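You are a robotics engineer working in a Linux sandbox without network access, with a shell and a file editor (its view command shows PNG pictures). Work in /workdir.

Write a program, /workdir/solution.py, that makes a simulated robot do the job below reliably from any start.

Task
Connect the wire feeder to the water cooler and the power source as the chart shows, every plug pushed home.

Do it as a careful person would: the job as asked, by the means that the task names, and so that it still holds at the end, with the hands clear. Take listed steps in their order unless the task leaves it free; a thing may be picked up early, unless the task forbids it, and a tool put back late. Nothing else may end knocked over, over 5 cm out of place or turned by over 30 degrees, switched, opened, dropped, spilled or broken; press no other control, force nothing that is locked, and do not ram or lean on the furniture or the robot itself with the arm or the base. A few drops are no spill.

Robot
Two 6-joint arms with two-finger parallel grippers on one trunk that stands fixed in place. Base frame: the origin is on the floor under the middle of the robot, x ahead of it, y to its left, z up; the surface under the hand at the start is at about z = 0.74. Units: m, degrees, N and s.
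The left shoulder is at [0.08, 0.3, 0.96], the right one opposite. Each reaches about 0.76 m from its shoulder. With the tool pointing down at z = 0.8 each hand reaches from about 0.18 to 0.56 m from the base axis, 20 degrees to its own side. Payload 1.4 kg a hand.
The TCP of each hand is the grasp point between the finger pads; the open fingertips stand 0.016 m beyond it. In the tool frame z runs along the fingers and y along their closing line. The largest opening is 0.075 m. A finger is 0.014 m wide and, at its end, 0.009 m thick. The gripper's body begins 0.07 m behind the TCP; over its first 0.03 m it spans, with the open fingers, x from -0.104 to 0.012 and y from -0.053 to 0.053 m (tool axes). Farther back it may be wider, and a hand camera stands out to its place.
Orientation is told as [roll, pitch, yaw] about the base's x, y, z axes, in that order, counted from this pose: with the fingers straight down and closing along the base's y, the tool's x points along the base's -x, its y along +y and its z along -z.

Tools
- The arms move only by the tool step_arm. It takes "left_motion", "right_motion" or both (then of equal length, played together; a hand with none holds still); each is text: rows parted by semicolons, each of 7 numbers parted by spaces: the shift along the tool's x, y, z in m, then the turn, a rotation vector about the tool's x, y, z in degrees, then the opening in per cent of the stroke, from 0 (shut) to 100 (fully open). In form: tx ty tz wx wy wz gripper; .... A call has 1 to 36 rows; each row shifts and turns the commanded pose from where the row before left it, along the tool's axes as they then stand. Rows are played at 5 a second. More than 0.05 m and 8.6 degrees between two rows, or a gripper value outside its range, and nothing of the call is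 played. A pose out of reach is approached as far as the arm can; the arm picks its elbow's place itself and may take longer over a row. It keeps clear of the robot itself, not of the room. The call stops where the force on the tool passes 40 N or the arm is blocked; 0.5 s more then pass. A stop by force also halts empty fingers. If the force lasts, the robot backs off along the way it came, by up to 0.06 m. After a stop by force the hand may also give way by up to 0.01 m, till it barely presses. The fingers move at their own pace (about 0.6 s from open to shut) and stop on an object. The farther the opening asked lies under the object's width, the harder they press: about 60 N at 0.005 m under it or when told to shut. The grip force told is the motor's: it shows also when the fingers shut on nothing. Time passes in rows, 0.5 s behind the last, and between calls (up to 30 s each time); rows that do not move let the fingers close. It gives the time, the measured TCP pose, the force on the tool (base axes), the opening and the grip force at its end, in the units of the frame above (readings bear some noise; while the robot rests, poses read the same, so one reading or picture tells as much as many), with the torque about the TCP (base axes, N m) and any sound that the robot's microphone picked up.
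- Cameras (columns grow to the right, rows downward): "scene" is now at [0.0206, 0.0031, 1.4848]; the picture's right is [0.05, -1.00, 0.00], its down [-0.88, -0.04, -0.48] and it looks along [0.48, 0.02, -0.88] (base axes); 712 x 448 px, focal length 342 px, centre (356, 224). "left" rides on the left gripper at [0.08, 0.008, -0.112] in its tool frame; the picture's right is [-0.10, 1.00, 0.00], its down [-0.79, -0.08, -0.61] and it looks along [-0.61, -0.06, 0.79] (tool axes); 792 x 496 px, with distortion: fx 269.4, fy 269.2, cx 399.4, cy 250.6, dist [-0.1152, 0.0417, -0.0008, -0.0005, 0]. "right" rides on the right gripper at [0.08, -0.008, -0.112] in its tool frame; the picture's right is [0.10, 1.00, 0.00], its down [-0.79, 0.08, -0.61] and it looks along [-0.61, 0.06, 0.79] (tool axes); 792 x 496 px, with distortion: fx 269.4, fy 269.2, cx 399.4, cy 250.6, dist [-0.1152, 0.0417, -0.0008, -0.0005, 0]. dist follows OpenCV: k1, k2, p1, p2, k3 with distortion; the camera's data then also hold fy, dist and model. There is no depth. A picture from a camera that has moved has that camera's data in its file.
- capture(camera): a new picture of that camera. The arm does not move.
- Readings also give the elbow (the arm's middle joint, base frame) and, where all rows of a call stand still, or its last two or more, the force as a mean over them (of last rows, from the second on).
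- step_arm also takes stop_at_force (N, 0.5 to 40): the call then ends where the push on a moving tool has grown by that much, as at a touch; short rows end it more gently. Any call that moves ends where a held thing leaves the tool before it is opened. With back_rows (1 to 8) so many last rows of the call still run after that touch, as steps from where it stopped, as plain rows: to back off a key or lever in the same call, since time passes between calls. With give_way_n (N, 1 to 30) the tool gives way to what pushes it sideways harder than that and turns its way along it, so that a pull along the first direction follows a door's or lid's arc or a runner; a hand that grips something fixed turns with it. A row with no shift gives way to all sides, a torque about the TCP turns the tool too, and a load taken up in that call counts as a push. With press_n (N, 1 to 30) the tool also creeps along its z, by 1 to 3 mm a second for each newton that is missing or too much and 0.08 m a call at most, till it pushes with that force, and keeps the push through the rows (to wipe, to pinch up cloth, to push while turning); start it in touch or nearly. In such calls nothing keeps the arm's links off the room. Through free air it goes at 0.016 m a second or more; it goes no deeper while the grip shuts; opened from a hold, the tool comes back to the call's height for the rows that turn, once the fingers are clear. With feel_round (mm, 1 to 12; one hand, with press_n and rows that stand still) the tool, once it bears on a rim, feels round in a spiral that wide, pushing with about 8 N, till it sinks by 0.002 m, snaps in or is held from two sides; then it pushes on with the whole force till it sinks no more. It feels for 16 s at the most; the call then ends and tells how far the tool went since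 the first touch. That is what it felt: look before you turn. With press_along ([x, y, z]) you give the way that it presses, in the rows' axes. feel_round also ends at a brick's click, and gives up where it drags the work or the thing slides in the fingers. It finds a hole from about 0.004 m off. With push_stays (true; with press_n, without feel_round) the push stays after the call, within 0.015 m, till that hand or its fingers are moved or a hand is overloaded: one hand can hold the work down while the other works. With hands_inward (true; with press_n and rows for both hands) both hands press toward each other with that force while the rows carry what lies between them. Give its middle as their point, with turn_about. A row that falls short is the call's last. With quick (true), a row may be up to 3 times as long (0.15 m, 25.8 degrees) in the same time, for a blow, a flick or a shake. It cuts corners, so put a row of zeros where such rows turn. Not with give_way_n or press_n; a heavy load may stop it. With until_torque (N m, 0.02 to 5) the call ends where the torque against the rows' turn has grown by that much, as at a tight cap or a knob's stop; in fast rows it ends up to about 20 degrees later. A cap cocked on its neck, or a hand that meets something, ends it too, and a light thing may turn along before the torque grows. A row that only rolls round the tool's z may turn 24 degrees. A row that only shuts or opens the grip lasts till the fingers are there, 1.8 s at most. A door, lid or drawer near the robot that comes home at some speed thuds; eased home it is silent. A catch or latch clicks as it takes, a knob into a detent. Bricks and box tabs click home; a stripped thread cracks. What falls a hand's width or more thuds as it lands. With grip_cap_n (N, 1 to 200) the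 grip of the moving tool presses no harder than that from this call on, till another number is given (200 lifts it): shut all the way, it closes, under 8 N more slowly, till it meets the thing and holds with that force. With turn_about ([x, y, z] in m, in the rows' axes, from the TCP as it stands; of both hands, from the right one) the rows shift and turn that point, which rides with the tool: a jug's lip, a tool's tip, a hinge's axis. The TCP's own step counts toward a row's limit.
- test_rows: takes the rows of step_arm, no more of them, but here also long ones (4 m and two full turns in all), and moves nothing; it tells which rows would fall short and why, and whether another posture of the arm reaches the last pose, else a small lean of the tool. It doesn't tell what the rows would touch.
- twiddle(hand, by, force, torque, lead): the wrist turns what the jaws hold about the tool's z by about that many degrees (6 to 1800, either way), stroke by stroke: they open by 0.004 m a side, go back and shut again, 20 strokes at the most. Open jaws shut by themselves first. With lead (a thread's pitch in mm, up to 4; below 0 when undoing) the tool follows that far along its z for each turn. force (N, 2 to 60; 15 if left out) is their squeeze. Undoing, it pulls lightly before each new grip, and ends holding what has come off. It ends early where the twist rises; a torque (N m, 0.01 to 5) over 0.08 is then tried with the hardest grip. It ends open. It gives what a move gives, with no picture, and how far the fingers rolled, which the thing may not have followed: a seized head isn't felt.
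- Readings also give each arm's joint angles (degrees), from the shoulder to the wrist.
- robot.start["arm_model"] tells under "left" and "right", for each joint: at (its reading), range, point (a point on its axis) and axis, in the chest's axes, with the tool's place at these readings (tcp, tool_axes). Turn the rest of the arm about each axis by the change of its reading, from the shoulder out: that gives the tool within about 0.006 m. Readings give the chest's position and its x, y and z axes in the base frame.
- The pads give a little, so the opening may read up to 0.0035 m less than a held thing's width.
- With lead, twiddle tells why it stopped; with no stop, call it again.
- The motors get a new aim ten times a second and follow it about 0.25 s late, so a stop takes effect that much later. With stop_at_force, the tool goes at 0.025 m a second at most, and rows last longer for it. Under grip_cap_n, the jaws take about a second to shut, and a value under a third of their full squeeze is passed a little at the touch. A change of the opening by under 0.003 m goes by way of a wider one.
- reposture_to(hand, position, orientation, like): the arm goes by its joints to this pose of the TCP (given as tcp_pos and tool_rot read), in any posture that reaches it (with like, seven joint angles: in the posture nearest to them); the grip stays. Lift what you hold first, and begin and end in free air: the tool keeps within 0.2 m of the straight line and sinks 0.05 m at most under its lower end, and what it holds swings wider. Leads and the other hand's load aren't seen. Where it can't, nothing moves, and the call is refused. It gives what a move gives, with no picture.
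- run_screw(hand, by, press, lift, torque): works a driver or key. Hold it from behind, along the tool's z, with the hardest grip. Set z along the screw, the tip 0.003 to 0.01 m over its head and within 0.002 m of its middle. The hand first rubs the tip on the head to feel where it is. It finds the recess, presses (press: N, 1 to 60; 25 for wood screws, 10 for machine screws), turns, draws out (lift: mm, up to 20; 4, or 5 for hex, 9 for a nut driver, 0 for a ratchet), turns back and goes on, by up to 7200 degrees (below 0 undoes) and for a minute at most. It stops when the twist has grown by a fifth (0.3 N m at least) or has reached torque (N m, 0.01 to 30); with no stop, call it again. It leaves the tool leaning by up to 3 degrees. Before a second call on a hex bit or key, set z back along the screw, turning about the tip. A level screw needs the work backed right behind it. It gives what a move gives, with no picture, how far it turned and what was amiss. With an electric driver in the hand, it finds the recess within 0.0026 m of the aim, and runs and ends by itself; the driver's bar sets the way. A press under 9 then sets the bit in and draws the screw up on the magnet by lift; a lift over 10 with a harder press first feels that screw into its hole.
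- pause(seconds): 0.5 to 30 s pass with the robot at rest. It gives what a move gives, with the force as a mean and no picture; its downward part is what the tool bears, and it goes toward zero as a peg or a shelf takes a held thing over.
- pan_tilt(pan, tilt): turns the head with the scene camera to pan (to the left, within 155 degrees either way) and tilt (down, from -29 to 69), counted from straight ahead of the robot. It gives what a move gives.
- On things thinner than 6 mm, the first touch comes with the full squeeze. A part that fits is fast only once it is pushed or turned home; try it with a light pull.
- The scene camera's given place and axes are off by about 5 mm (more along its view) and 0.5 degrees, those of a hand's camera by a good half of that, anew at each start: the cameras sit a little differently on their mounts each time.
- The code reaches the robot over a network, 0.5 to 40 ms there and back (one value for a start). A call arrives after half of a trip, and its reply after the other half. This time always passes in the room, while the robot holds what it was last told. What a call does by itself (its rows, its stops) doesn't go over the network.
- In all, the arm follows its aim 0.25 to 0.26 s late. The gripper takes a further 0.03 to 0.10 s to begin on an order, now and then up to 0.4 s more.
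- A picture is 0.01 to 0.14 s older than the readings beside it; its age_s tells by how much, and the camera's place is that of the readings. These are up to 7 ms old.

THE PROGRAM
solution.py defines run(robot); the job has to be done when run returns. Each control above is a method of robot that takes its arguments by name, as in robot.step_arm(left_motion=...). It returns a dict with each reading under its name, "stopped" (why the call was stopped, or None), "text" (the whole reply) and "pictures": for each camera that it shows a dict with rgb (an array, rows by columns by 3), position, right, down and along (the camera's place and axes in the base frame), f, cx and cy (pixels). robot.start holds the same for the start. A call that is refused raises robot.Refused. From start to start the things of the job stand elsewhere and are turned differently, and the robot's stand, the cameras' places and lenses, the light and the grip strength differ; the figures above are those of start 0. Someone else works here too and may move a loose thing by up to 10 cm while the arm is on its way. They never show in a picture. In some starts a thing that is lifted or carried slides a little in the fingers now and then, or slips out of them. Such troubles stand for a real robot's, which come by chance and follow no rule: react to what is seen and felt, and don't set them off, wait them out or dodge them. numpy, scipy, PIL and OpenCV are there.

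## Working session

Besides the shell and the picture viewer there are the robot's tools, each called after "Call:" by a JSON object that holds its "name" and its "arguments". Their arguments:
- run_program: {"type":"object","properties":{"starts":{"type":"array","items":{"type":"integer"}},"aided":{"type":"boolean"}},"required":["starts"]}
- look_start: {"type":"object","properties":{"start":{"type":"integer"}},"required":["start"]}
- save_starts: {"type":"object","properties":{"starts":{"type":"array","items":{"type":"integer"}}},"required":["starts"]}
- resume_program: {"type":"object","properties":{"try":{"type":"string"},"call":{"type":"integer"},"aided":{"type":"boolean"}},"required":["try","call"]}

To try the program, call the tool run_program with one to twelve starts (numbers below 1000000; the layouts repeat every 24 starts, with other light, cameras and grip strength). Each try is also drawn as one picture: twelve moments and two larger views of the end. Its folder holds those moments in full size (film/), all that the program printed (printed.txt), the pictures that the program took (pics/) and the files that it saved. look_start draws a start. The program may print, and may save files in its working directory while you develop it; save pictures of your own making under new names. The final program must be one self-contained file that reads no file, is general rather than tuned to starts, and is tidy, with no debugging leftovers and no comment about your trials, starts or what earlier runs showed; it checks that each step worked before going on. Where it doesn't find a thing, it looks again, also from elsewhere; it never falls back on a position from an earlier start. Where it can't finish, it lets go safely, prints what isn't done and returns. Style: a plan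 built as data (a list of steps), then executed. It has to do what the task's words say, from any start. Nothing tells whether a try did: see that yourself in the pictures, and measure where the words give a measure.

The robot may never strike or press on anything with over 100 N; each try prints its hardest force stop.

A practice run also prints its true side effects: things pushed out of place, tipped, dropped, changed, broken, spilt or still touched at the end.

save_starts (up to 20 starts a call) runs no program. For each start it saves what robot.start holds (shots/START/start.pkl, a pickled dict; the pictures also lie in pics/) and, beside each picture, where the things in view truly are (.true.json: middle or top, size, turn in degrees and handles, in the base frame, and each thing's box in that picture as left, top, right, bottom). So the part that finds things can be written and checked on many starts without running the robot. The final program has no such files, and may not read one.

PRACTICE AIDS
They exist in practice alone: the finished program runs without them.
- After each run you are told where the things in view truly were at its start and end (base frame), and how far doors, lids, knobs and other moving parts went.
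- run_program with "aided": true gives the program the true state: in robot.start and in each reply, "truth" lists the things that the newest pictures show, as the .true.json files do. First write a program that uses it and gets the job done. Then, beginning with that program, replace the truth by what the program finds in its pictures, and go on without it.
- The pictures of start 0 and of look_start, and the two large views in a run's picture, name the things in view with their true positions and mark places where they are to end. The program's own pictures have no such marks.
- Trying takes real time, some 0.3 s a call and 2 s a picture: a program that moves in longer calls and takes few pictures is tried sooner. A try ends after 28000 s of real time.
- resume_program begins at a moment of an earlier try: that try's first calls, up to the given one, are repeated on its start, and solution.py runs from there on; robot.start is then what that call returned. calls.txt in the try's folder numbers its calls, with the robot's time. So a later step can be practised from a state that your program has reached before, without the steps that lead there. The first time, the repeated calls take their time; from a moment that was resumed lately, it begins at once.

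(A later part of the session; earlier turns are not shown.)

```bash
cd /workdir; cat src/p7_job.py
```

```text
# ------------------------------------------------------------------------------ the job

STILL = level(0, 0, 0, 0)
MOVES, DRAWS, SHIFTS, STROKES = 24, 3, 5, 14
FLEX = 0.0003  # how far an arm bends, unknown to its readings, for each newton
PUSHES = ((7, 0.0006), (13, 0.0015), (20, 0.003), (26, 0.003), (31, 0.003), (35, 0.003))  # newtons, and the depth they must reach
PULLS = (4, 10, 16, 22)
INWARD = np.array([MM, 0, 0])
WIGGLE = 2 * DEG * np.array([(1, 0), (0, 1), (-1, 0), (0, -1), (0, 0)])


class Push:
    """Feels for a socket with a held plug, and pushes it home. Places are those of its tip in the socket's frame."""

    def __init__(self, job, side, mouth, plug):
        self.job, self.body, self.side, self.mouth, self.plug = job, job.body, side, mouth, plug
        self.frame = level(*mouth.at, mouth.heading)
        self.likeliest = MM * np.array([0, 0.5 + 0.7 * SIDES[side], 0.5])
        self.wind_up = np.zeros(3)
        self.lag = STILL

    @property
    def tip(self):
        return (self.frame.inverse() @ self.job.tool(self.side) @ self.plug).at

    @property
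    def clicked(self):
        return "snap" in self.body.heard

    def tool_at(self, place, tilt=(0, 0)):
        return self.mouth.moved(self.frame.axes @ place).nudged([0, 0, 0, 0, *tilt]) @ self.plug.inverse()

    def command(self, place, force=0, tilt=(0, 0)):
        """What keeps the soft wrist at a place while the tip bears on with a force."""
        q = backward(self.side, self.job.as_read(self.side, self.tool_at(place + self.wind_up, tilt)))
        tips = forward(self.side, q + 1e-5 * np.vstack([np.zeros(6), np.eye(6)])).points([self.plug.at])[:, 0]
        torque = (tips[1:] - tips[0]) / 1e-5 @ self.mouth.ahead * force
        return forward(self.side, q + torque / JOINT_STIFFNESS) @ self.lag

    def play(self, *commands):
        self.body.play({self.side: commands}, pace=0.2)

    def run_up(self, place):
        """Draws back and comes slowly up to a place, so that the joints' friction always acts the same way."""
        back = np.r_[place[0] - 0.005, self.tip[1:]]
        self.play(self.command(back), *(self.command(place - short * INWARD) for short in (8, 8, 6.5, 5, 3.5, 2, 1, 0)))
        self.wind_up += 0.7 * (place - self.tip)

    def find_rim(self):
        """Touches the socket beside its hole. Returns how deep that is."""
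        beside = self.likeliest + [0, -0.007 * SIDES[self.side], 0.002]
        self.job.settle(self.side, self.tool_at(beside - 16 * INWARD))
        self.lag = self.body.read[self.side].inverse() @ self.body.aim[self.side]
        self.run_up(beside - 8 * INWARD)
        for depth in range(-5, 10, 2):
            self.play(self.command(beside + (depth - 1) * INWARD), self.command(beside + depth * INWARD))
            if self.tip[0] < (depth - 2.3) * MM:
                break
        force = PUSHES[0][0]
        self.play(self.command(self.tip + INWARD, force / 2), self.command(self.tip + 2 * INWARD, force))
        return self.tip[0] - FLEX * force

    def drive(self, rim):
        """Pushes ever harder, as long as the plug seems to be in the hole, till it clicks. Returns how deep it has gone."""
        entry = self.tip
        depth = entry[0] - rim
        for force, least in PUSHES:
            last = -1
            while last + 0.001 < depth < 0.035 and not self.clicked:
                place = self.tip + 2 * INWARD + 0.25 * (entry - self.tip) * [0, 1, 1]
                rising = [self.command(place - INWARD, force - 3)] if last < 0 else []
                self.play(*rising, *(self.command(place, force, tilt) for tilt in (WIGGLE if force > 30 else WIGGLE[-1:])))
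                last, depth = depth, self.tip[0] - FLEX * force - rim
            if depth < least:
                break
        return depth

    def run(self):
        rim = self.find_rim()
        spots = MM * grid([0], np.arange(-8, 8.1, 0.5), np.arange(-8, 8.1, 0.5))
        chance = (1 + np.square((spots - self.likeliest) / 0.005).sum(1)) ** -2
        for _ in range(STROKES):
            aim = spots[np.argmax(chance)] + [rim, 0, 0.0007]
            self.run_up(aim - 3 * INWARD)
            self.play(*(self.command(aim + depth * INWARD) for depth in (-2, -1, 0, 1)))
            touch = self.tip
            depth = self.drive(rim)
            if self.clicked:
                return self.play(self.command(np.r_[rim + depth, touch[1:]]))
            if depth > PUSHES[-1][1]:
                for pull in PULLS:
                    if self.tip[0] > rim:
                        self.play(self.command(self.tip - 6 * INWARD, -pull))
                raise Setback("the plug did not click home")
            apart = np.square(spots - touch)[:, 1:].sum(1)
            chance *= 1 - 0.95 * np.exp(-apart / 0.002 ** 2)
            chance *= 1 - 0.5 * np.exp(-np.square(spots + [0, 0, 0.0007] - aim)[:, 1:].sum(1) / 0.001 ** 2)
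            if depth > PUSHES[0][1]:
                chance *= 0.2 + np.exp(-apart / 0.003 ** 2)
        raise Setback("the plug did not find the socket")


class Job:
    def __init__(self, robot):
        self.robot = robot
        self.body = Body(robot)
        mounts = {side: self.body.read[side].inverse() @ View(side, robot.start["pictures"][side]).read for side in SIDES}
        self.calibration = Calibration(self.body.read, mounts)
        self.drift = {side: STILL for side in SIDES}
        self.mounted = set()
        self.arms = []
        self.seated = []
        self.holds = {}
        self.tried = []
        self.drawn_to = []
        self.drawing = False
        self.laid = None
        self.way_out = {}

    # --- seeing

    def view(self, camera, picture=None):
        """A picture with its pose, its looks and the robot marked in it."""
        view = View(camera, picture or self.robot.capture(camera=camera)["pictures"][camera])
        if camera in SIDES and camera not in self.mounted and self.body.opening[camera] > STROKE - 0.002:
            if self.calibration.fit_mount(view, STROKE):
                self.mounted.add(camera)
        view.pose = self.calibration.camera(view)
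        view.mark_trunk()
        for side in SIDES:
            if side == camera:
                view.mark_hand(self.calibration.mount[side], self.body.opening[side])
            else:
                centres, radii = self.balls(side)
                view.mark_balls(centres, radii + 0.008)
        view.classify()
        return view

    def look(self, camera, picture=None, wide=False):
        """A picture that has also been used to correct the calibration."""
        view = self.view(camera, picture)
        if camera == "scene" and not self.holds:
            self.calibration.find_machines(view)
        view.anchored = self.calibration.update(view, view.robot, wide)
        if camera in SIDES and not view.anchored:
            view.anchored = self.calibration.update(view, view.robot, wide=True)
        if camera in SIDES:
            self.drift[camera] = view.pose @ self.calibration.camera(view).inverse()
        return view

    def bench(self, camera):
        return Bench(self.look(camera), self.calibration, self.seated)

    def lookout(self, side, wanted):
        """The pose with room for an arm that comes nearest to the wanted (back, left, heading, lean) at the feeder."""
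        places = grid(np.arange(0.1, 0.25, 0.03), np.arange(-0.48, 0.49, 0.04), wanted[2] + np.arange(-40, 41, 20) * DEG,
                      np.array([10, 28, 47]) * DEG)
        back, left, heading, lean = places.T
        spots = self.calibration.panel("feeder") @ level(-back, left, 0.11 - 0.06 * lean, heading)
        tools = Pose(spots.at, tool_axes(spots.heading, lean))
        gap = self.room(side).clearance_at(tools, STROKE)
        merit = np.minimum(gap, 0.035) - np.abs(places - wanted) @ [0.05, 0.02, 0.01, 0.01]
        best = np.argmax(np.where(gap > 0.02, merit, -1))
        return (tools[best], merit[best]) if gap[best] > 0.02 else (None, -1)

    def benches(self, ways):
        """The bench as the head sees it, then as a free hand sees it toward the left (1) or the right (-1)."""
        yield self.bench("scene")
        for way in ways:
            lookouts = {side: self.lookout(side, (0.17, -0.05 * way, 90 * DEG * way, 28 * DEG))
                        for side in self.arms if side not in self.holds}
            side = max(lookouts, key=lambda side: lookouts[side][1])
            if lookouts[side][0] is not None:
                self.go({side: lookouts[side][0]})
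                bench = self.bench(side)
                self.park(side)
                yield bench

    # --- moving

    def joints(self, side):
        return self.calibration.true_joints(side, self.body.read[side])

    def balls(self, side):
        return self.calibration.balls(side, self.joints(side), self.body.opening[side])

    def tool(self, side):
        return self.drift[side] @ self.calibration.true_tool(side, self.body.read[side])

    def as_read(self, side, tool):
        return self.calibration.read_tool(side, self.drift[side].inverse() @ tool)

    def room(self, side, alone=False):
        return Room(side, self.calibration, self.seated, None if alone else self.balls(other(side)))

    def room_beside(self, side, far_tool):
        """An arm's room when the other arm's tool is at a pose."""
        far = other(side)
        return Room(side, self.calibration, self.seated, self.calibration.balls(far, self.calibration.joints(far, far_tool), 0.03))

    def anchor(self, colour):
        """Where the cable leaves the lead's seated plug, if there is one."""
        return next((socket_outlet(self.calibration, *end) for end in self.seated if end[0] == colour), None)

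    def outlet(self, side):
        return self.holds[side].outlet(self.tool(side) @ self.holds[side].in_hand)

    def go(self, goals):
        """Takes one arm or both by a clear way to tool poses."""
        goal = np.array([self.calibration.joints(side, tool) for side, tool in goals.items()])
        if overstretched(goal).any():
            raise Setback("a place is out of reach")
        movers = [Mover(self.room(side, alone=len(goals) == 2), max(self.body.opening[side], self.body.grip[side]),
                        self.holds[side].load if side in self.holds else np.zeros((0, 3))) for side in goals]
        ties = []
        for side in set(goals) & set(self.holds):
            ties = [self.anchor(self.holds[side].colour), *(self.outlet(far) for far in self.holds if far not in goals)]
        ties = [tie.points([(STIFF_END, 0, 0)])[0] for tie in ties if tie]
        cable = CABLE_LENGTH + sum(hold.cable - CABLE_LENGTH for hold in self.holds.values())
        route = Router(movers, ties, tether_length(cable)).route(np.array([self.joints(side) for side in goals]), goal)
        self.drift.update({side: STILL for side in goals})
        self.body.move({side: forward(side, self.calibration.read_joints(side, route[:, i])) for i, side in enumerate(goals)}, rest=1)
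        for side in goals:
            if np.linalg.norm(self.body.read[side].at - self.body.aim[side].at) > 0.03:
                raise Setback(f"the {side} arm fell short")

    def glide(self, side, *tools, pace=0.5, **options):
        self.body.move({side: [self.as_read(side, tool) for tool in tools]}, pace=pace, **options)

    def settle(self, side, tool, within=0.0007):
        """Glides to a pose, and makes up for what the soft joints leave short."""
        for _ in range(3):
            self.glide(side, tool, rest=1)
            if not within < np.linalg.norm(self.tool(side).at - tool.at) < 0.008:
                break

    def park(self, side):
        missing = PARKED - self.calibration.read_joints(side, self.joints(side))
        if np.abs(missing).max() > 6 * DEG:
            self.go({side: self.calibration.tool(side, self.joints(side) + missing)})

    # --- choosing what to take

    def takers(self, colour, machine):
        """The arms that can push a plug into this socket."""
        lead, socket = LEADS[colour], self.calibration.socket(machine, colour)
        return [side for side in self.arms
                if plugging_pose(self.room(side, alone=True), lead, socket, nominal_plug(lead))[1] > ENOUGH_ROOM]

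    def ends_to_hold(self, colour):
        """By machine, the arms that may hold the ends needed for the next socket: if they can, one arm has each free end.

        The first end is that by which the lead can be drawn out from under the last one that was connected.
        """
        takers = {machine: self.takers(colour, machine) for machine, _ in CHART[colour] if (colour, machine) not in self.seated}
        if len(takers) == 2 and all(own_side(colour, machine) in takers[machine] for machine in takers):
            order = list(MACHINES)[::-1 if any(machine == "cooler" for _, machine in self.seated) else 1]
            return {machine: [own_side(colour, machine)] for machine in order if machine in takers}
        return dict(list(takers.items())[:1])

    def free_end(self, bench, colour, machine, tie):
        """The sighting of the end that is to go into this machine, or None. The tie is where the other end is held, if it is."""
        lead = LEADS[colour]
        ends = bench.ends(lead)
        if tie:
            ends = [end for end in ends if 0.15 < np.linalg.norm((end.plug.at - tie.at)[:2]) < CABLE_LENGTH + lead.length + 0.01]
            ends = ends or sorted(bench.lost_ends(lead), key=lambda end: -np.linalg.norm(end.plug.at - tie.at))
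            return ends[0] if ends else None
        if len(ends) < 2:
            ends += [lost for lost in bench.lost_ends(lead) if all(np.linalg.norm(lost.plug.at - end.plug.at) > 0.2 for end in ends)]
        outward = SIDES[own_side(colour, machine)] * self.calibration.panel("feeder").axes[:, 1]
        if len(ends) == 1 and (ends[0].plug.at - ends[0].spine.at[-1]) @ outward < 0:
            return None
        return max(ends[:2], key=lambda end: end.plug.at @ outward, default=None)

    def place_for(self, hold, alone=False):
        rooms = {side: self.room(side, alone=True) for side in SIDES}
        if not hold.machine:
            return place_aside(hold, rooms[hold.side])
        takers = self.ends_to_hold(hold.colour).get(hold.machine) or [hold.side]
        return place_to_regrasp(hold, rooms, takers, self.anchor(hold.colour), None if alone else self.holds.get(other(hold.side)))

    def drawback(self, hold):
        """What a hold loses by the move that has to follow it."""
        if hold.machine and self.drawing and not self.holds:
            return 0.15 * shortfall(self.room(hold.side, alone=True), hold)
        return 0 if hold.ready else max(0.02 - self.place_for(hold).merit, 0) / 2

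    def best_hold(self, holds):
        """The best of the holds, shunning those like one that has been tried; or None."""
        def merit(hold):
            alike = sum((tried.side, tried.ready) == (hold.side, hold.ready) and np.linalg.norm(tried.spine.at - hold.spine.at) < 0.025
                        for tried in self.tried)
            return hold.merit - 0.008 * alike ** 2 - (alike > 2)

        best, best_merit, kinds = None, -0.3, set()
        for hold in sorted(holds, key=merit, reverse=True):
            kind = hold.side, hold.ready, hold.flip, hold.lean, id(hold.sighting)
            if kind not in kinds and merit(hold) > best_merit:
                kinds.add(kind)
                loss = self.drawback(hold)
                if merit(hold) - loss > best_merit:
                    best, best_merit = hold, merit(hold) - loss
        return best

    def choose_hold(self, colour, machine, takers):
        """The next hold on the way to having this machine's end of the lead ready in the hand of a taker; or None."""
        tie = self.anchor(colour) or next(map(self.outlet, self.holds), None)
        way = SIDES[own_side(colour, machine)]
        free = [side for side in (takers if len(self.ends_to_hold(colour)) == 2 else self.arms) if side not in self.holds]
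        for bench in self.benches([way] * bool(self.drawn_to[1:]) if self.holds else (way, -way)):
            end = self.free_end(bench, colour, machine, tie)
            if end:
                rooms = {side: self.room(side) for side in free}
                holds = [hold for room in rooms.values() for hold in moving_holds(room, colour, machine, end, tie)]
                if end.match > 0:
                    holds += [hold for side in free if side in takers for hold in ready_holds(rooms[side], colour, machine, end)]
                hold = self.best_hold(holds)
                if hold:
                    return hold
        return None

    # --- handling leads

    def aim_again(self, hold):
        """The hold, corrected sideways by a look from close behind."""
        bench, lead = self.bench(hold.side), hold.lead
        if hold.behind > lead.length:
            spine, match = bench.cable_near(lead, hold.spine)
        else:
            plug, match = bench.plug_near(lead, hold.sighting.plug)
            spine = plug @ hold.sighting.plug.inverse() @ hold.spine
        if match > PLUG_MATCH:
            spine = spine.moved((spine.inverse() @ hold.spine).at[0] * spine.ahead)
            if room_to_grasp(self.room(hold.side), hold.tools_at(spine), hold.radius) > -0.001:
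                return replace(hold, spine=spine)
        if bench.shows("wood", hold.spine.points(grid(np.linspace(-0.015, 0.015, 7), [0], [0]))).mean() > 0:
            raise Setback("it is not where it was seen")
        return hold

    def touch_down(self, side, tool, above):
        """Lowers the tool to a pose, or till it bears on something. Returns how far it stays above the pose."""
        self.way_out[side] = above
        self.glide(side, tool.toward(above, 0.85), tool.toward(above, 0.55), rest=1)
        with suppress(Setback):
            self.glide(side, tool, pace=0.1, stop_at_force=15)
        return (self.tool(side).at - tool.at)[2]

    def pick_up(self, hold):
        side = hold.side
        self.tried.append(hold)
        self.body.grip[side] = open_for(hold.radius)
        self.go({side: hold.tools_at(hold.spine)[1]})
        hold = self.aim_again(hold)
        too_high = self.touch_down(side, *hold.tools_at(hold.spine))
        self.body.set_grip(side, 0)
        width = self.body.opening[side]
        if not -0.0045 < width - 2 * hold.radius < 0.002:
            raise Setback("the fingers did not close on it alone")
        plug = self.tool(side).inverse() @ hold.spine @ Pose(np.array([hold.behind, 0, 0]), spin(0, hold.roll))
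        plug = Pose(plug.at * [1, 0, 1], spin(1, np.arctan2(plug.ahead[0], plug.ahead[2]) - np.pi / 2))
        self.holds[side] = replace(hold, plug=plug, width=width, ready=hold.ready and too_high < 0.005)
        self.back_away()

    def put_down(self, hold):
        """Lays a held end in the best place for it; failing that, back where it was."""
        place = self.place_for(hold)
        if place.merit < -0.5:
            place = Place(hold.spine, hold.roll, 0)
        tool, above = hold.tools_at(place.spine, place.roll)
        self.go({hold.side: above, **place.trailing})
        self.touch_down(hold.side, tool.toward(above, 0.04), above)
        self.laid = self.holds.pop(hold.side).machine

    def draw_straight(self, hold):
        """Pulls a lead by its held end toward the station, each time to a new place, which shifts its other end."""
        tool = drawing_pose(self.room(hold.side), hold, self.drawn_to)
        if not tool:
            raise Setback("there is no room to draw it out")
        self.drawn_to.append(tool.at)
        self.go({hold.side: tool})

    def plug_in(self, hold):
        """Takes a held plug to its socket, with the other end following if that is held too, and pushes it home."""
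        side, partner = hold.side, self.holds.get(other(hold.side))

        def mouth_now():
            return plugging_pose(self.room(side, alone=True), hold.lead, self.calibration.socket(hold.machine, hold.colour), hold.plug)[0]

        mouth = mouth_now()
        goals = {side: mouth.moved(0.008 * UP - 0.028 * mouth.ahead) @ hold.plug.inverse()}
        hold.ready = False
        if partner:
            goals[partner.side] = following_pose(self.room_beside(partner.side, goals[side]), partner,
                                                 socket_outlet(self.calibration, hold.colour, hold.machine), CABLE_LENGTH)
            if not goals[partner.side]:
                raise Setback("there is no room for the hand with the other end")
        self.go(goals)
        if abs(self.body.opening[side] - hold.width) > 0.002:
            raise Setback("the plug has slid in the fingers")
        self.look(side)
        mouth = mouth_now()
        self.way_out[side] = mouth.moved(-0.03 * mouth.ahead) @ hold.plug.inverse()
        Push(self, side, mouth, hold.plug).run()
        self.seated.append((hold.colour, hold.machine))
        del self.holds[side]
        self.way_out[side] = self.tool(side).moved(0.035 * mouth.axes[:, 2] - 0.02 * mouth.ahead)

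    def back_away(self):
        while self.way_out:
            self.glide(*self.way_out.popitem())

    def check_holds(self):
        """Notes what has slid in the fingers or out of them."""
        for side, hold in list(self.holds.items()):
            width = self.body.opening[side]
            if width < 0.004:
                print(f"The {hold.colour} lead has slipped out of the {side} hand.")
                del self.holds[side]
            elif abs(width - hold.width) > 0.002:
                hold.ready = False

    def free_hands(self):
        """Opens, backs away and parks each hand that has nothing to hold, in spite of setbacks."""
        for _ in range(3):
            try:
                self.check_holds()
                free = [side for side in SIDES if side not in self.holds]
                for side in free:
                    if self.body.grip[side] == 0:
                        self.body.set_grip(side, min(STROKE, self.body.opening[side] + 0.015))
                self.back_away()
                for side in free:
                    self.park(side)
                return
            except Setback as setback:
                print(f"Freeing the hands: {setback}")

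    def attempt(self, action, *details):
        try:
            action(*details)
        except (Setback, ValueError) as setback:
            print(f"Setback: {setback}")
        self.free_hands()

    def take_end(self, colour, machine, takers):
        """Picks up the end for this machine. If it cannot be had, the lead is drawn out or laid differently."""
        hold = self.choose_hold(colour, machine, takers)
        if hold:
            self.pick_up(hold)
        elif self.holds and len(self.drawn_to) < DRAWS:
            self.draw_straight(*self.holds.values())
        elif self.anchor(colour):
            raise Setback(f"the {colour} lead's free end is not in view and in reach")
        else:
            self.lay_all_down()
            self.drawn_to = []
            bench = self.bench("scene")
            ends = [self.free_end(bench, colour, name, None) for name in (machine, other_machine(colour, machine))]
            self.take_aside(colour, [[end] for end in ends if end], self.courses(bench))

    def courses(self, bench):
        """By colour, points along each lead that lies loose in view."""
        ends = {colour: bench.ends(lead)[:2] for colour, lead in LEADS.items() if not self.anchor(colour)}
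        return {colour: np.vstack([end.course for end in ends[colour]]) for colour in ends if ends[colour]}

    def take_aside(self, colour, choices, courses, covered=None):
        """Picks a lead up, by the first choice of ends that allows it, to lay it off the others, above all off one that it covers."""
        shunned = [(course, 0.07 if name == covered else 0.02) for name, course in courses.items() if name != colour]
        for ends in choices:
            hold = self.best_hold([replace(hold, shunned=shunned) for end in ends for side in self.arms
                                   for hold in moving_holds(self.room(side), colour, None, end, None)])
            if hold:
                return self.pick_up(hold)
        raise Setback(f"the {colour} lead is not in view and in reach")

    def regrasp(self, unready):
        """Lays down an end that is not held ready: first that on the side where the hanging leads reach farthest, because
        a hand that holds its plug ready cannot follow so far. If the other hand hinders, it lets go too."""
        loops = self.room("left").loops[:, 1]
        first = max(SIDES, key=lambda side: (SIDES[side] * loops).max() - 0.01 * SIDES[side])
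        hold = min(unready, key=lambda hold: hold.side != first)
        partner, allowance = self.holds.get(other(hold.side)), 0.025 if hold.side == first else 0.5
        if partner and self.place_for(hold).merit < self.place_for(hold, alone=True).merit - allowance:
            self.put_down(partner)
            self.free_hands()
        if hold.side in self.holds:
            self.put_down(hold)

    def next_move(self, colour):
        """Does the next thing toward seating a plug: both ends are taken ready first, so that neither falls off the bench."""
        wanted = self.ends_to_hold(colour)
        missing = [machine for machine in wanted if all(hold.machine != machine for hold in self.holds.values())]
        unready = [hold for hold in self.holds.values() if not hold.ready]
        self.drawing = len(wanted) == 2 and not self.drawn_to
        if self.holds and self.drawing:
            self.draw_straight(*self.holds.values())
        elif missing:
            machine = self.laid if self.laid in missing and not self.drawing else missing[0]
            self.take_end(colour, machine, wanted[machine])
        elif unready:
            self.regrasp(unready)
        elif self.holds:
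            self.plug_in(min(self.holds.values(), key=lambda hold: hold.machine != "feeder"))

    def lay_all_down(self):
        for side in 2 * list(self.holds):
            if side in self.holds:
                self.attempt(self.put_down, self.holds[side])
        self.holds.clear()
        self.free_hands()

    def look_close(self, side):
        tool, _ = self.lookout(side, (0.1, 0.12 * SIDES[side], 0, 47 * DEG))
        if tool:
            self.go({side: tool})
            if self.look(side, wide=True).anchored and side not in self.arms:
                self.arms.append(side)

    # --- the steps

    def get_bearings(self):
        """Finds the machines, and the errors of the cameras and of the arms."""
        pictures = self.robot.start["pictures"]
        self.look("scene", pictures["scene"])
        self.arms = [side for side in SIDES if self.look(side, pictures[side], wide=True).anchored]
        self.free_hands()
        self.look("scene")
        for side in SIDES:
            self.attempt(self.look_close, side)

    def uncover(self, colour):
        """Moves aside the leads that lie across this one, which would otherwise be carried along with it."""
        self.tried = []
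        for _ in range(0 if self.anchor(colour) else SHIFTS):
            bench = self.bench("scene")
            courses = self.courses(bench)
            riders = [name for name in courses if name != colour and colour in courses
                      and bench.lies_on(LEADS[name], courses[name], LEADS[colour], courses[colour])]
            if not riders:
                break
            self.attempt(self.take_aside, riders[0], [bench.ends(LEADS[riders[0]])[:2]], courses, colour)
            self.lay_all_down()

    def lay_out(self, colour):
        """Draws a lead to the left, out from under those on the right, so that it can later be drawn off over them."""
        self.tried, self.drawing = [], False
        for _ in range(0 if self.anchor(colour) else 3):
            if not self.holds:
                self.attempt(self.take_end, colour, "cooler", ["left"])
        self.lay_all_down()

    def connect(self, colour):
        """Brings this lead's plugs into their sockets, unless they sit there."""
        self.tried, self.drawn_to, self.laid = [], [], None
        for _ in range(MOVES):
            if any((colour, machine) not in self.seated for machine, _ in CHART[colour]):
                self.attempt(self.next_move, colour)
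        self.lay_all_down()

    def report(self):
        for colour, ends in CHART.items():
            for machine, label in ends:
                if (colour, machine) not in self.seated:
                    print(f"Not done: the {colour} lead is not in {label} of the {machine}.")


def make_plan():
    """The leads go in from right to left, and lower sockets before the ones over them. A second round makes good what is missing."""
    def steps(action, *colours):
        return [step for colour in colours for step in (("uncover", colour), (action, colour))]

    right, left = steps("connect", "black", "green", "grey"), steps("connect", "blue", "red")
    return [("get_bearings",), *right, *steps("lay_out", "red"), *left, *right, *left, ("report",)]


def run(robot):
    job = Job(robot)
    for action, *details in make_plan():
        getattr(job, action)(*details)
```

```bash
cd /workdir; cat src/p5_motion.py
```

```text
# ------------------------------------------------------------------------------ moving the arms

PARKED = np.array([0, -15, 78, 62, 90, 0]) * DEG
JOINT_LEVER = np.array([0.4, 0.45, 0.35, 0.25, 0.2, 0.12])
ROW_SHIFT, ROW_TURN = 0.048, 8.4 * DEG
FINGER_COUNT = 2 * len(FINGER_BALLS)


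class Setback(Exception):
    """Something did not work out; the step can be tried again."""


def other(side):
    return "left" if side == "right" else "right"


def rows_needed(start, end):
    cosine = (np.sum(start.axes * end.axes, (-2, -1)) - 1) / 2
    return np.maximum(np.linalg.norm(end.at - start.at, axis=-1) / ROW_SHIFT,
                      np.arccos(np.clip(cosine, -1, 1)) / ROW_TURN)


class Body:
    """The robot's readings and commands. Its poses are as the arms read them, not calibrated."""

    def __init__(self, robot):
        self.robot = robot
        self.popped = False
        self.note(robot.start)
        self.aim = dict(self.read)
        self.grip = {side: STROKE for side in SIDES}

    def note(self, reply):
        self.read, self.opening, self.force = {}, {}, {}
        for side in SIDES:
            turned = Rotation.from_euler("xyz", reply[side + "_tool_rot"], degrees=True).as_matrix()
            self.read[side] = Pose(np.array(reply[side + "_tcp_pos"], float), turned @ np.diag([-1.0, 1, -1]))
            self.opening[side] = float(reply[side + "_opening"])
            self.force[side] = np.array(reply[side + "_contact_force"], float)
        self.heard = " ".join(line for line in reply["text"].splitlines() if line.startswith("heard"))
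        self.popped |= "pop" in self.heard

    def play(self, paths, pace=1.0, rest=0, **options):
        """Takes the commanded poses, in step, along straight lines through the paths, then rests for some rows."""
        rows = {side: [] for side in paths}
        for poses in zip(*paths.values()):
            count = int(max(rows_needed(self.aim[side], pose) for side, pose in zip(paths, poses)) / pace) + 1
            for side, pose in zip(paths, poses):
                line = self.aim[side].toward(pose, np.linspace(0, 1, count + 1))
                steps = line[:-1].inverse() @ line[1:]
                rows[side] += list(np.column_stack([steps.at, turn_vector(steps.axes) / DEG]))
                self.aim[side] = pose
        texts = {side: [" ".join(f"{value:.5f}" for value in (*row, min(100 * self.grip[side] / STROKE, 100)))
                        for row in rows[side] + [np.zeros(6)] * rest] for side in paths}
        for first in range(0, max(map(len, texts.values())), 36):
            try:
                reply = self.robot.step_arm(**{side + "_motion": ";".join(texts[side][first:first + 36]) for side in paths}, **options)
                self.note(reply)
                trouble = reply["stopped"]
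            except self.robot.Refused as refusal:
                trouble = f"refused: {refusal}"
            if trouble:
                self.aim.update({side: self.read[side] for side in paths})
                raise Setback(f"a move was {trouble}")

    def move(self, paths, **options):
        """Like play, but counted from where the tools have got to, which takes out their lag."""
        self.aim.update({side: self.read[side] for side in paths})
        self.play(paths, **options)

    def set_grip(self, side, opening):
        self.grip[side] = opening
        self.play({side: []}, rest=2)


def gap_between(balls, far_balls):
    """How much farther apart two arms are than they have to be."""
    (centres, radii), (far_centres, far_radii) = balls, far_balls
    apart = np.linalg.norm(centres[..., ::2, None, :] - far_centres[..., None, ::2, :], axis=-1)
    return (apart - radii[::2, None] - far_radii[::2]).min((-2, -1)) - 0.03


def socket_outlet(calibration, colour, machine):
    """Where the cable leaves a plug that sits in this socket."""
    lead = LEADS[colour]
    return calibration.socket(machine, colour) @ level(lead.pin - lead.length, 0, 0, np.pi)


def hanging_loop(first, last):
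    """Points along the drooping cable between two outlets."""
    t = np.linspace(0, 1, 24)[:, None]
    arm = 0.75 * (CABLE_LENGTH - 0.7 * np.linalg.norm(first.at - last.at))
    bulge = 3 * t * (1 - t) * arm * ((1 - t) * first.ahead + t * last.ahead)
    return first.at + t * t * (3 - 2 * t) * (last.at - first.at) + bulge - 0.05 * (4 * t * (1 - t)) ** 1.5 * UP


class Room:
    """What one arm has to keep clear of: firm things, the other arm's balls, and the leads that hang from their sockets."""

    def __init__(self, side, calibration, seated, far_balls=None):
        self.side, self.calibration, self.far_balls = side, calibration, far_balls
        self.firm = [*calibration.boxes(seated), *TRUNK, *SHOULDERS,
                     Box(calibration.panel("cooler"), (-0.5, WALL + 0.02, -1), (1, 1, 1))]
        outlets = [[socket_outlet(calibration, *end) for end in seated if end[0] == colour] for colour in LEADS]
        self.loops = np.vstack([-UP] + [hanging_loop(ends[0], ends[-1]) for ends in outlets if ends])

    def leeway(self, q):
        """How far the joints are from their limits, counted as a gap."""
        read = self.calibration.read_joints(self.side, q)
        return 0.15 * np.minimum(read - JOINT_RANGE[:, 0], JOINT_RANGE[:, 1] - read).min(-1) - overstretched(q)

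    def reaches(self, tools):
        return self.leeway(self.calibration.joints(self.side, tools)) > 0.002

    def least_turn(self, angles, tools_at):
        """For many tool poses that depend on an angle: the smallest that lets the arm reach at ease, and its merit."""
        angles = np.array(angles) * DEG
        leeway = np.array([self.leeway(self.calibration.joints(self.side, tools_at(angle))) for angle in angles])
        merit = np.where(leeway > 0.002, np.minimum(leeway - 0.014, 0), -1) - 0.012 * np.abs(angles)[:, None]
        return angles[merit.argmax(0)], merit.max(0)

    def clearance(self, q, opening):
        """The least gap between the arm and anything firm."""
        centres, radii = self.calibration.balls(self.side, q, opening)
        gap = np.min([box.distance(centres) for box in self.firm], 0)
        gap[..., -len(WRIST_BALLS) - 9:] -= 0.006
        gap[..., -2:] += 0.05
        over_bench = centres[..., 2] - TABLE + 0.03 * (np.arange(len(radii)) < FINGER_COUNT)
        least = np.minimum((np.minimum(gap, over_bench) - radii).min(-1), self.leeway(q))
        return least if self.far_balls is None else np.minimum(least, gap_between((centres, radii), self.far_balls))

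    def clearance_at(self, tools, opening):
        return self.clearance(self.calibration.joints(self.side, tools), opening)

    def across_to_loops(self, spines, alongs):
        """The least distance, seen from above, between the hanging leads and some points along each spine."""
        return distances(spines.points(grid(alongs, [0], [0]))[..., :2], self.loops[:, :2]).min((-2, -1))

    def gap_to_loops(self, tools, balls):
        """The least gap between the hanging leads and some balls (x, y, z, radius) that ride on the tool."""
        return (distances(tools.points(balls[:, :3]), self.loops).min(-1) - balls[:, 3]).min(-1) - 0.012


@dataclass
class Mover:
    """An arm about to move. Its load is some points, in the tool's frame, on a lead that it carries: the first on the cable."""
    room: Room
    opening: float
    load: np.ndarray


class Router:
    """Finds clear ways for one arm or for both. Joint angles have one row for each mover.

    Where two movers carry a lead, or one does and its other end is tied to a place, the ends stay within the tether's length.
    """

    def __init__(self, movers, ties, tether):
        self.movers, self.ties, self.tether = movers, ties, tether
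        self.calibration = movers[0].room.calibration
        self.sides = [mover.room.side for mover in movers]

    def tools(self, q):
        return [self.calibration.tool(side, q[..., i, :]) for i, side in enumerate(self.sides)]

    def joints(self, tools):
        return np.stack([self.calibration.joints(side, tool) for side, tool in zip(self.sides, tools)], -2)

    def gaps(self, q):
        """Columns of gaps that must stay open, followed by each mover's gap to the lying and hanging leads."""
        firm, soft, ties = [], [], list(self.ties)
        for i, (mover, tool) in enumerate(zip(self.movers, self.tools(q))):
            firm.append(mover.room.clearance(q[:, i], mover.opening))
            balls = np.vstack([hand_balls(mover.opening), np.column_stack([mover.load, np.full(len(mover.load), 0.02)])])
            low = (tool.points(balls[:, :3])[..., 2] - balls[:, 3]).min(1) - TABLE - 0.025
            soft.append(np.minimum(mover.room.gap_to_loops(tool, balls), low) + 0.01)
            if len(mover.load):
                carried = tool.points(mover.load)
                firm.append(np.min([carried[..., 2] - TABLE] + [box.distance(carried) - 0.008 for box in mover.room.firm], 0)[:, 1:].min(1))
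                ties.append(carried[:, 0])
        if len(self.movers) == 2:
            firm.append(gap_between(*(self.calibration.balls(side, q[:, i], 0.03) for i, side in enumerate(self.sides))))
        if len(ties) == 2:
            firm.append(self.tether - np.linalg.norm(ties[0] - ties[1], axis=-1))
        return np.stack(firm + soft, -1)

    def climb_out(self, q):
        """The joint angles straight above these, for each mover as far up as is clear and is needed."""
        count, heights = len(self.movers), []
        for i in range(count):
            lifts = 0.01 * np.arange(15)[:, None] * (np.arange(count) == i)
            gap = self.gaps(self.joints([tool.moved(lift[:, None] * UP) for tool, lift in zip(self.tools(q), lifts.T)]))
            fine = (gap >= np.minimum(gap[0] - 0.003, 0.012))[:, :-count].all(1) & np.r_[True, gap[:-1, i - count] < 0.02]
            heights.append(0.01 * max(np.argmin(np.r_[fine, False]) - 1, 0))
        return self.joints([tool.moved(height * UP) for tool, height in zip(self.tools(q), heights)])

    def straight(self, start, goal, shares):
        """Joint angles along the way on which the tools go straight."""
        return self.joints([a.toward(b, shares) for a, b in zip(self.tools(start), self.tools(goal))])

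    def rows_between(self, start, goal):
        rows = max(rows_needed(a, b) for a, b in zip(self.tools(start), self.tools(goal)))
        return self.straight(start, goal, np.linspace(0, 1, int(np.ceil(rows / 0.9 - 0.001)) + 1))[1:]

    def route(self, start, goal):
        """Joint angles, a row apart, along a clear way that rises out of the leads and sinks among them upright."""
        rise, descent = self.climb_out(start), self.climb_out(goal)
        for margin, mind_leads in ((0.02, True), (0.012, True), (0.012, False), (0.005, False)):
            detour = self.detour(rise, descent, margin, mind_leads)
            if detour is not None:
                corners = [start, rise, *detour, descent, goal]
                return np.vstack([self.rows_between(a, b) for a, b in zip(corners[:-1], corners[1:])])
        raise Setback("there is no clear way")

    def vias(self, start, goal):
        """Random joint angles round the way that is straight in the joints, and round the one that is straight in the room."""
        shares = RANDOM.uniform(size=200)
        vias = RANDOM.permutation(np.vstack([start + shares[:, None, None] * (goal - start), self.straight(start, goal, shares)]))
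        vias += RANDOM.uniform(0, 0.7, (400, 1, 1)) ** 3 * (PARKED - vias) * [0, 1, 1, 1, 0, 0]
        return vias + RANDOM.uniform(0, 0.25, (400, 1, 1)) ** 2 * RANDOM.normal(size=vias.shape) / JOINT_LEVER

    def detour(self, start, goal, margin, mind_leads):
        """Corners between two sets of joint angles that keep the gaps open by a margin, except near the ends; or None."""
        def distance(a, b):
            return np.linalg.norm((a - b) * JOINT_LEVER, axis=-1).max(-1)

        ends = np.array([start, goal])
        at_ends = self.gaps(ends)

        def clear(q):
            wanted = np.minimum((at_ends + 0.1 * distance(q[:, None], ends)[..., None]).min(1) - 0.003, margin)
            wanted[:, -len(self.movers):] -= 0.007 if mind_leads else 1
            return (self.gaps(q) >= wanted).all(1)

        def passable(a, b):
            line = self.straight(a, b, np.linspace(0, 1, int(distance(a, b) / 0.015) + 3))
            return (np.abs(np.diff(line, axis=0)) < 20 * DEG).all() and clear(line).all()

        for lift in (0, 0.03, 0.06, 0.09):
            over_start, over_goal = self.joints([tool.moved(lift * UP) for tool in self.tools(ends)])
            if passable(over_start, over_goal) and passable(start, over_start) and passable(over_goal, goal):
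                return [over_start, over_goal]
        vias = self.vias(start, goal)
        nodes = np.vstack([ends, vias[clear(vias)][:40]])
        cost = distance(nodes[:, None], nodes) ** 1.2 + 0.02
        checked = set()
        for _ in range(80):
            onward = dijkstra(cost, indices=1, return_predecessors=True)[1]
            if onward[0] < 0:
                break
            chain = [0]
            while chain[-1] != 1:
                chain.append(onward[chain[-1]])
            for a, b in set(zip(chain[:-1], chain[1:])) - checked:
                if not passable(nodes[a], nodes[b]):
                    cost[a, b] = cost[b, a] = np.inf
                    break
                checked.add((a, b))
            else:
                return nodes[chain[1:-1]]
        return None
```

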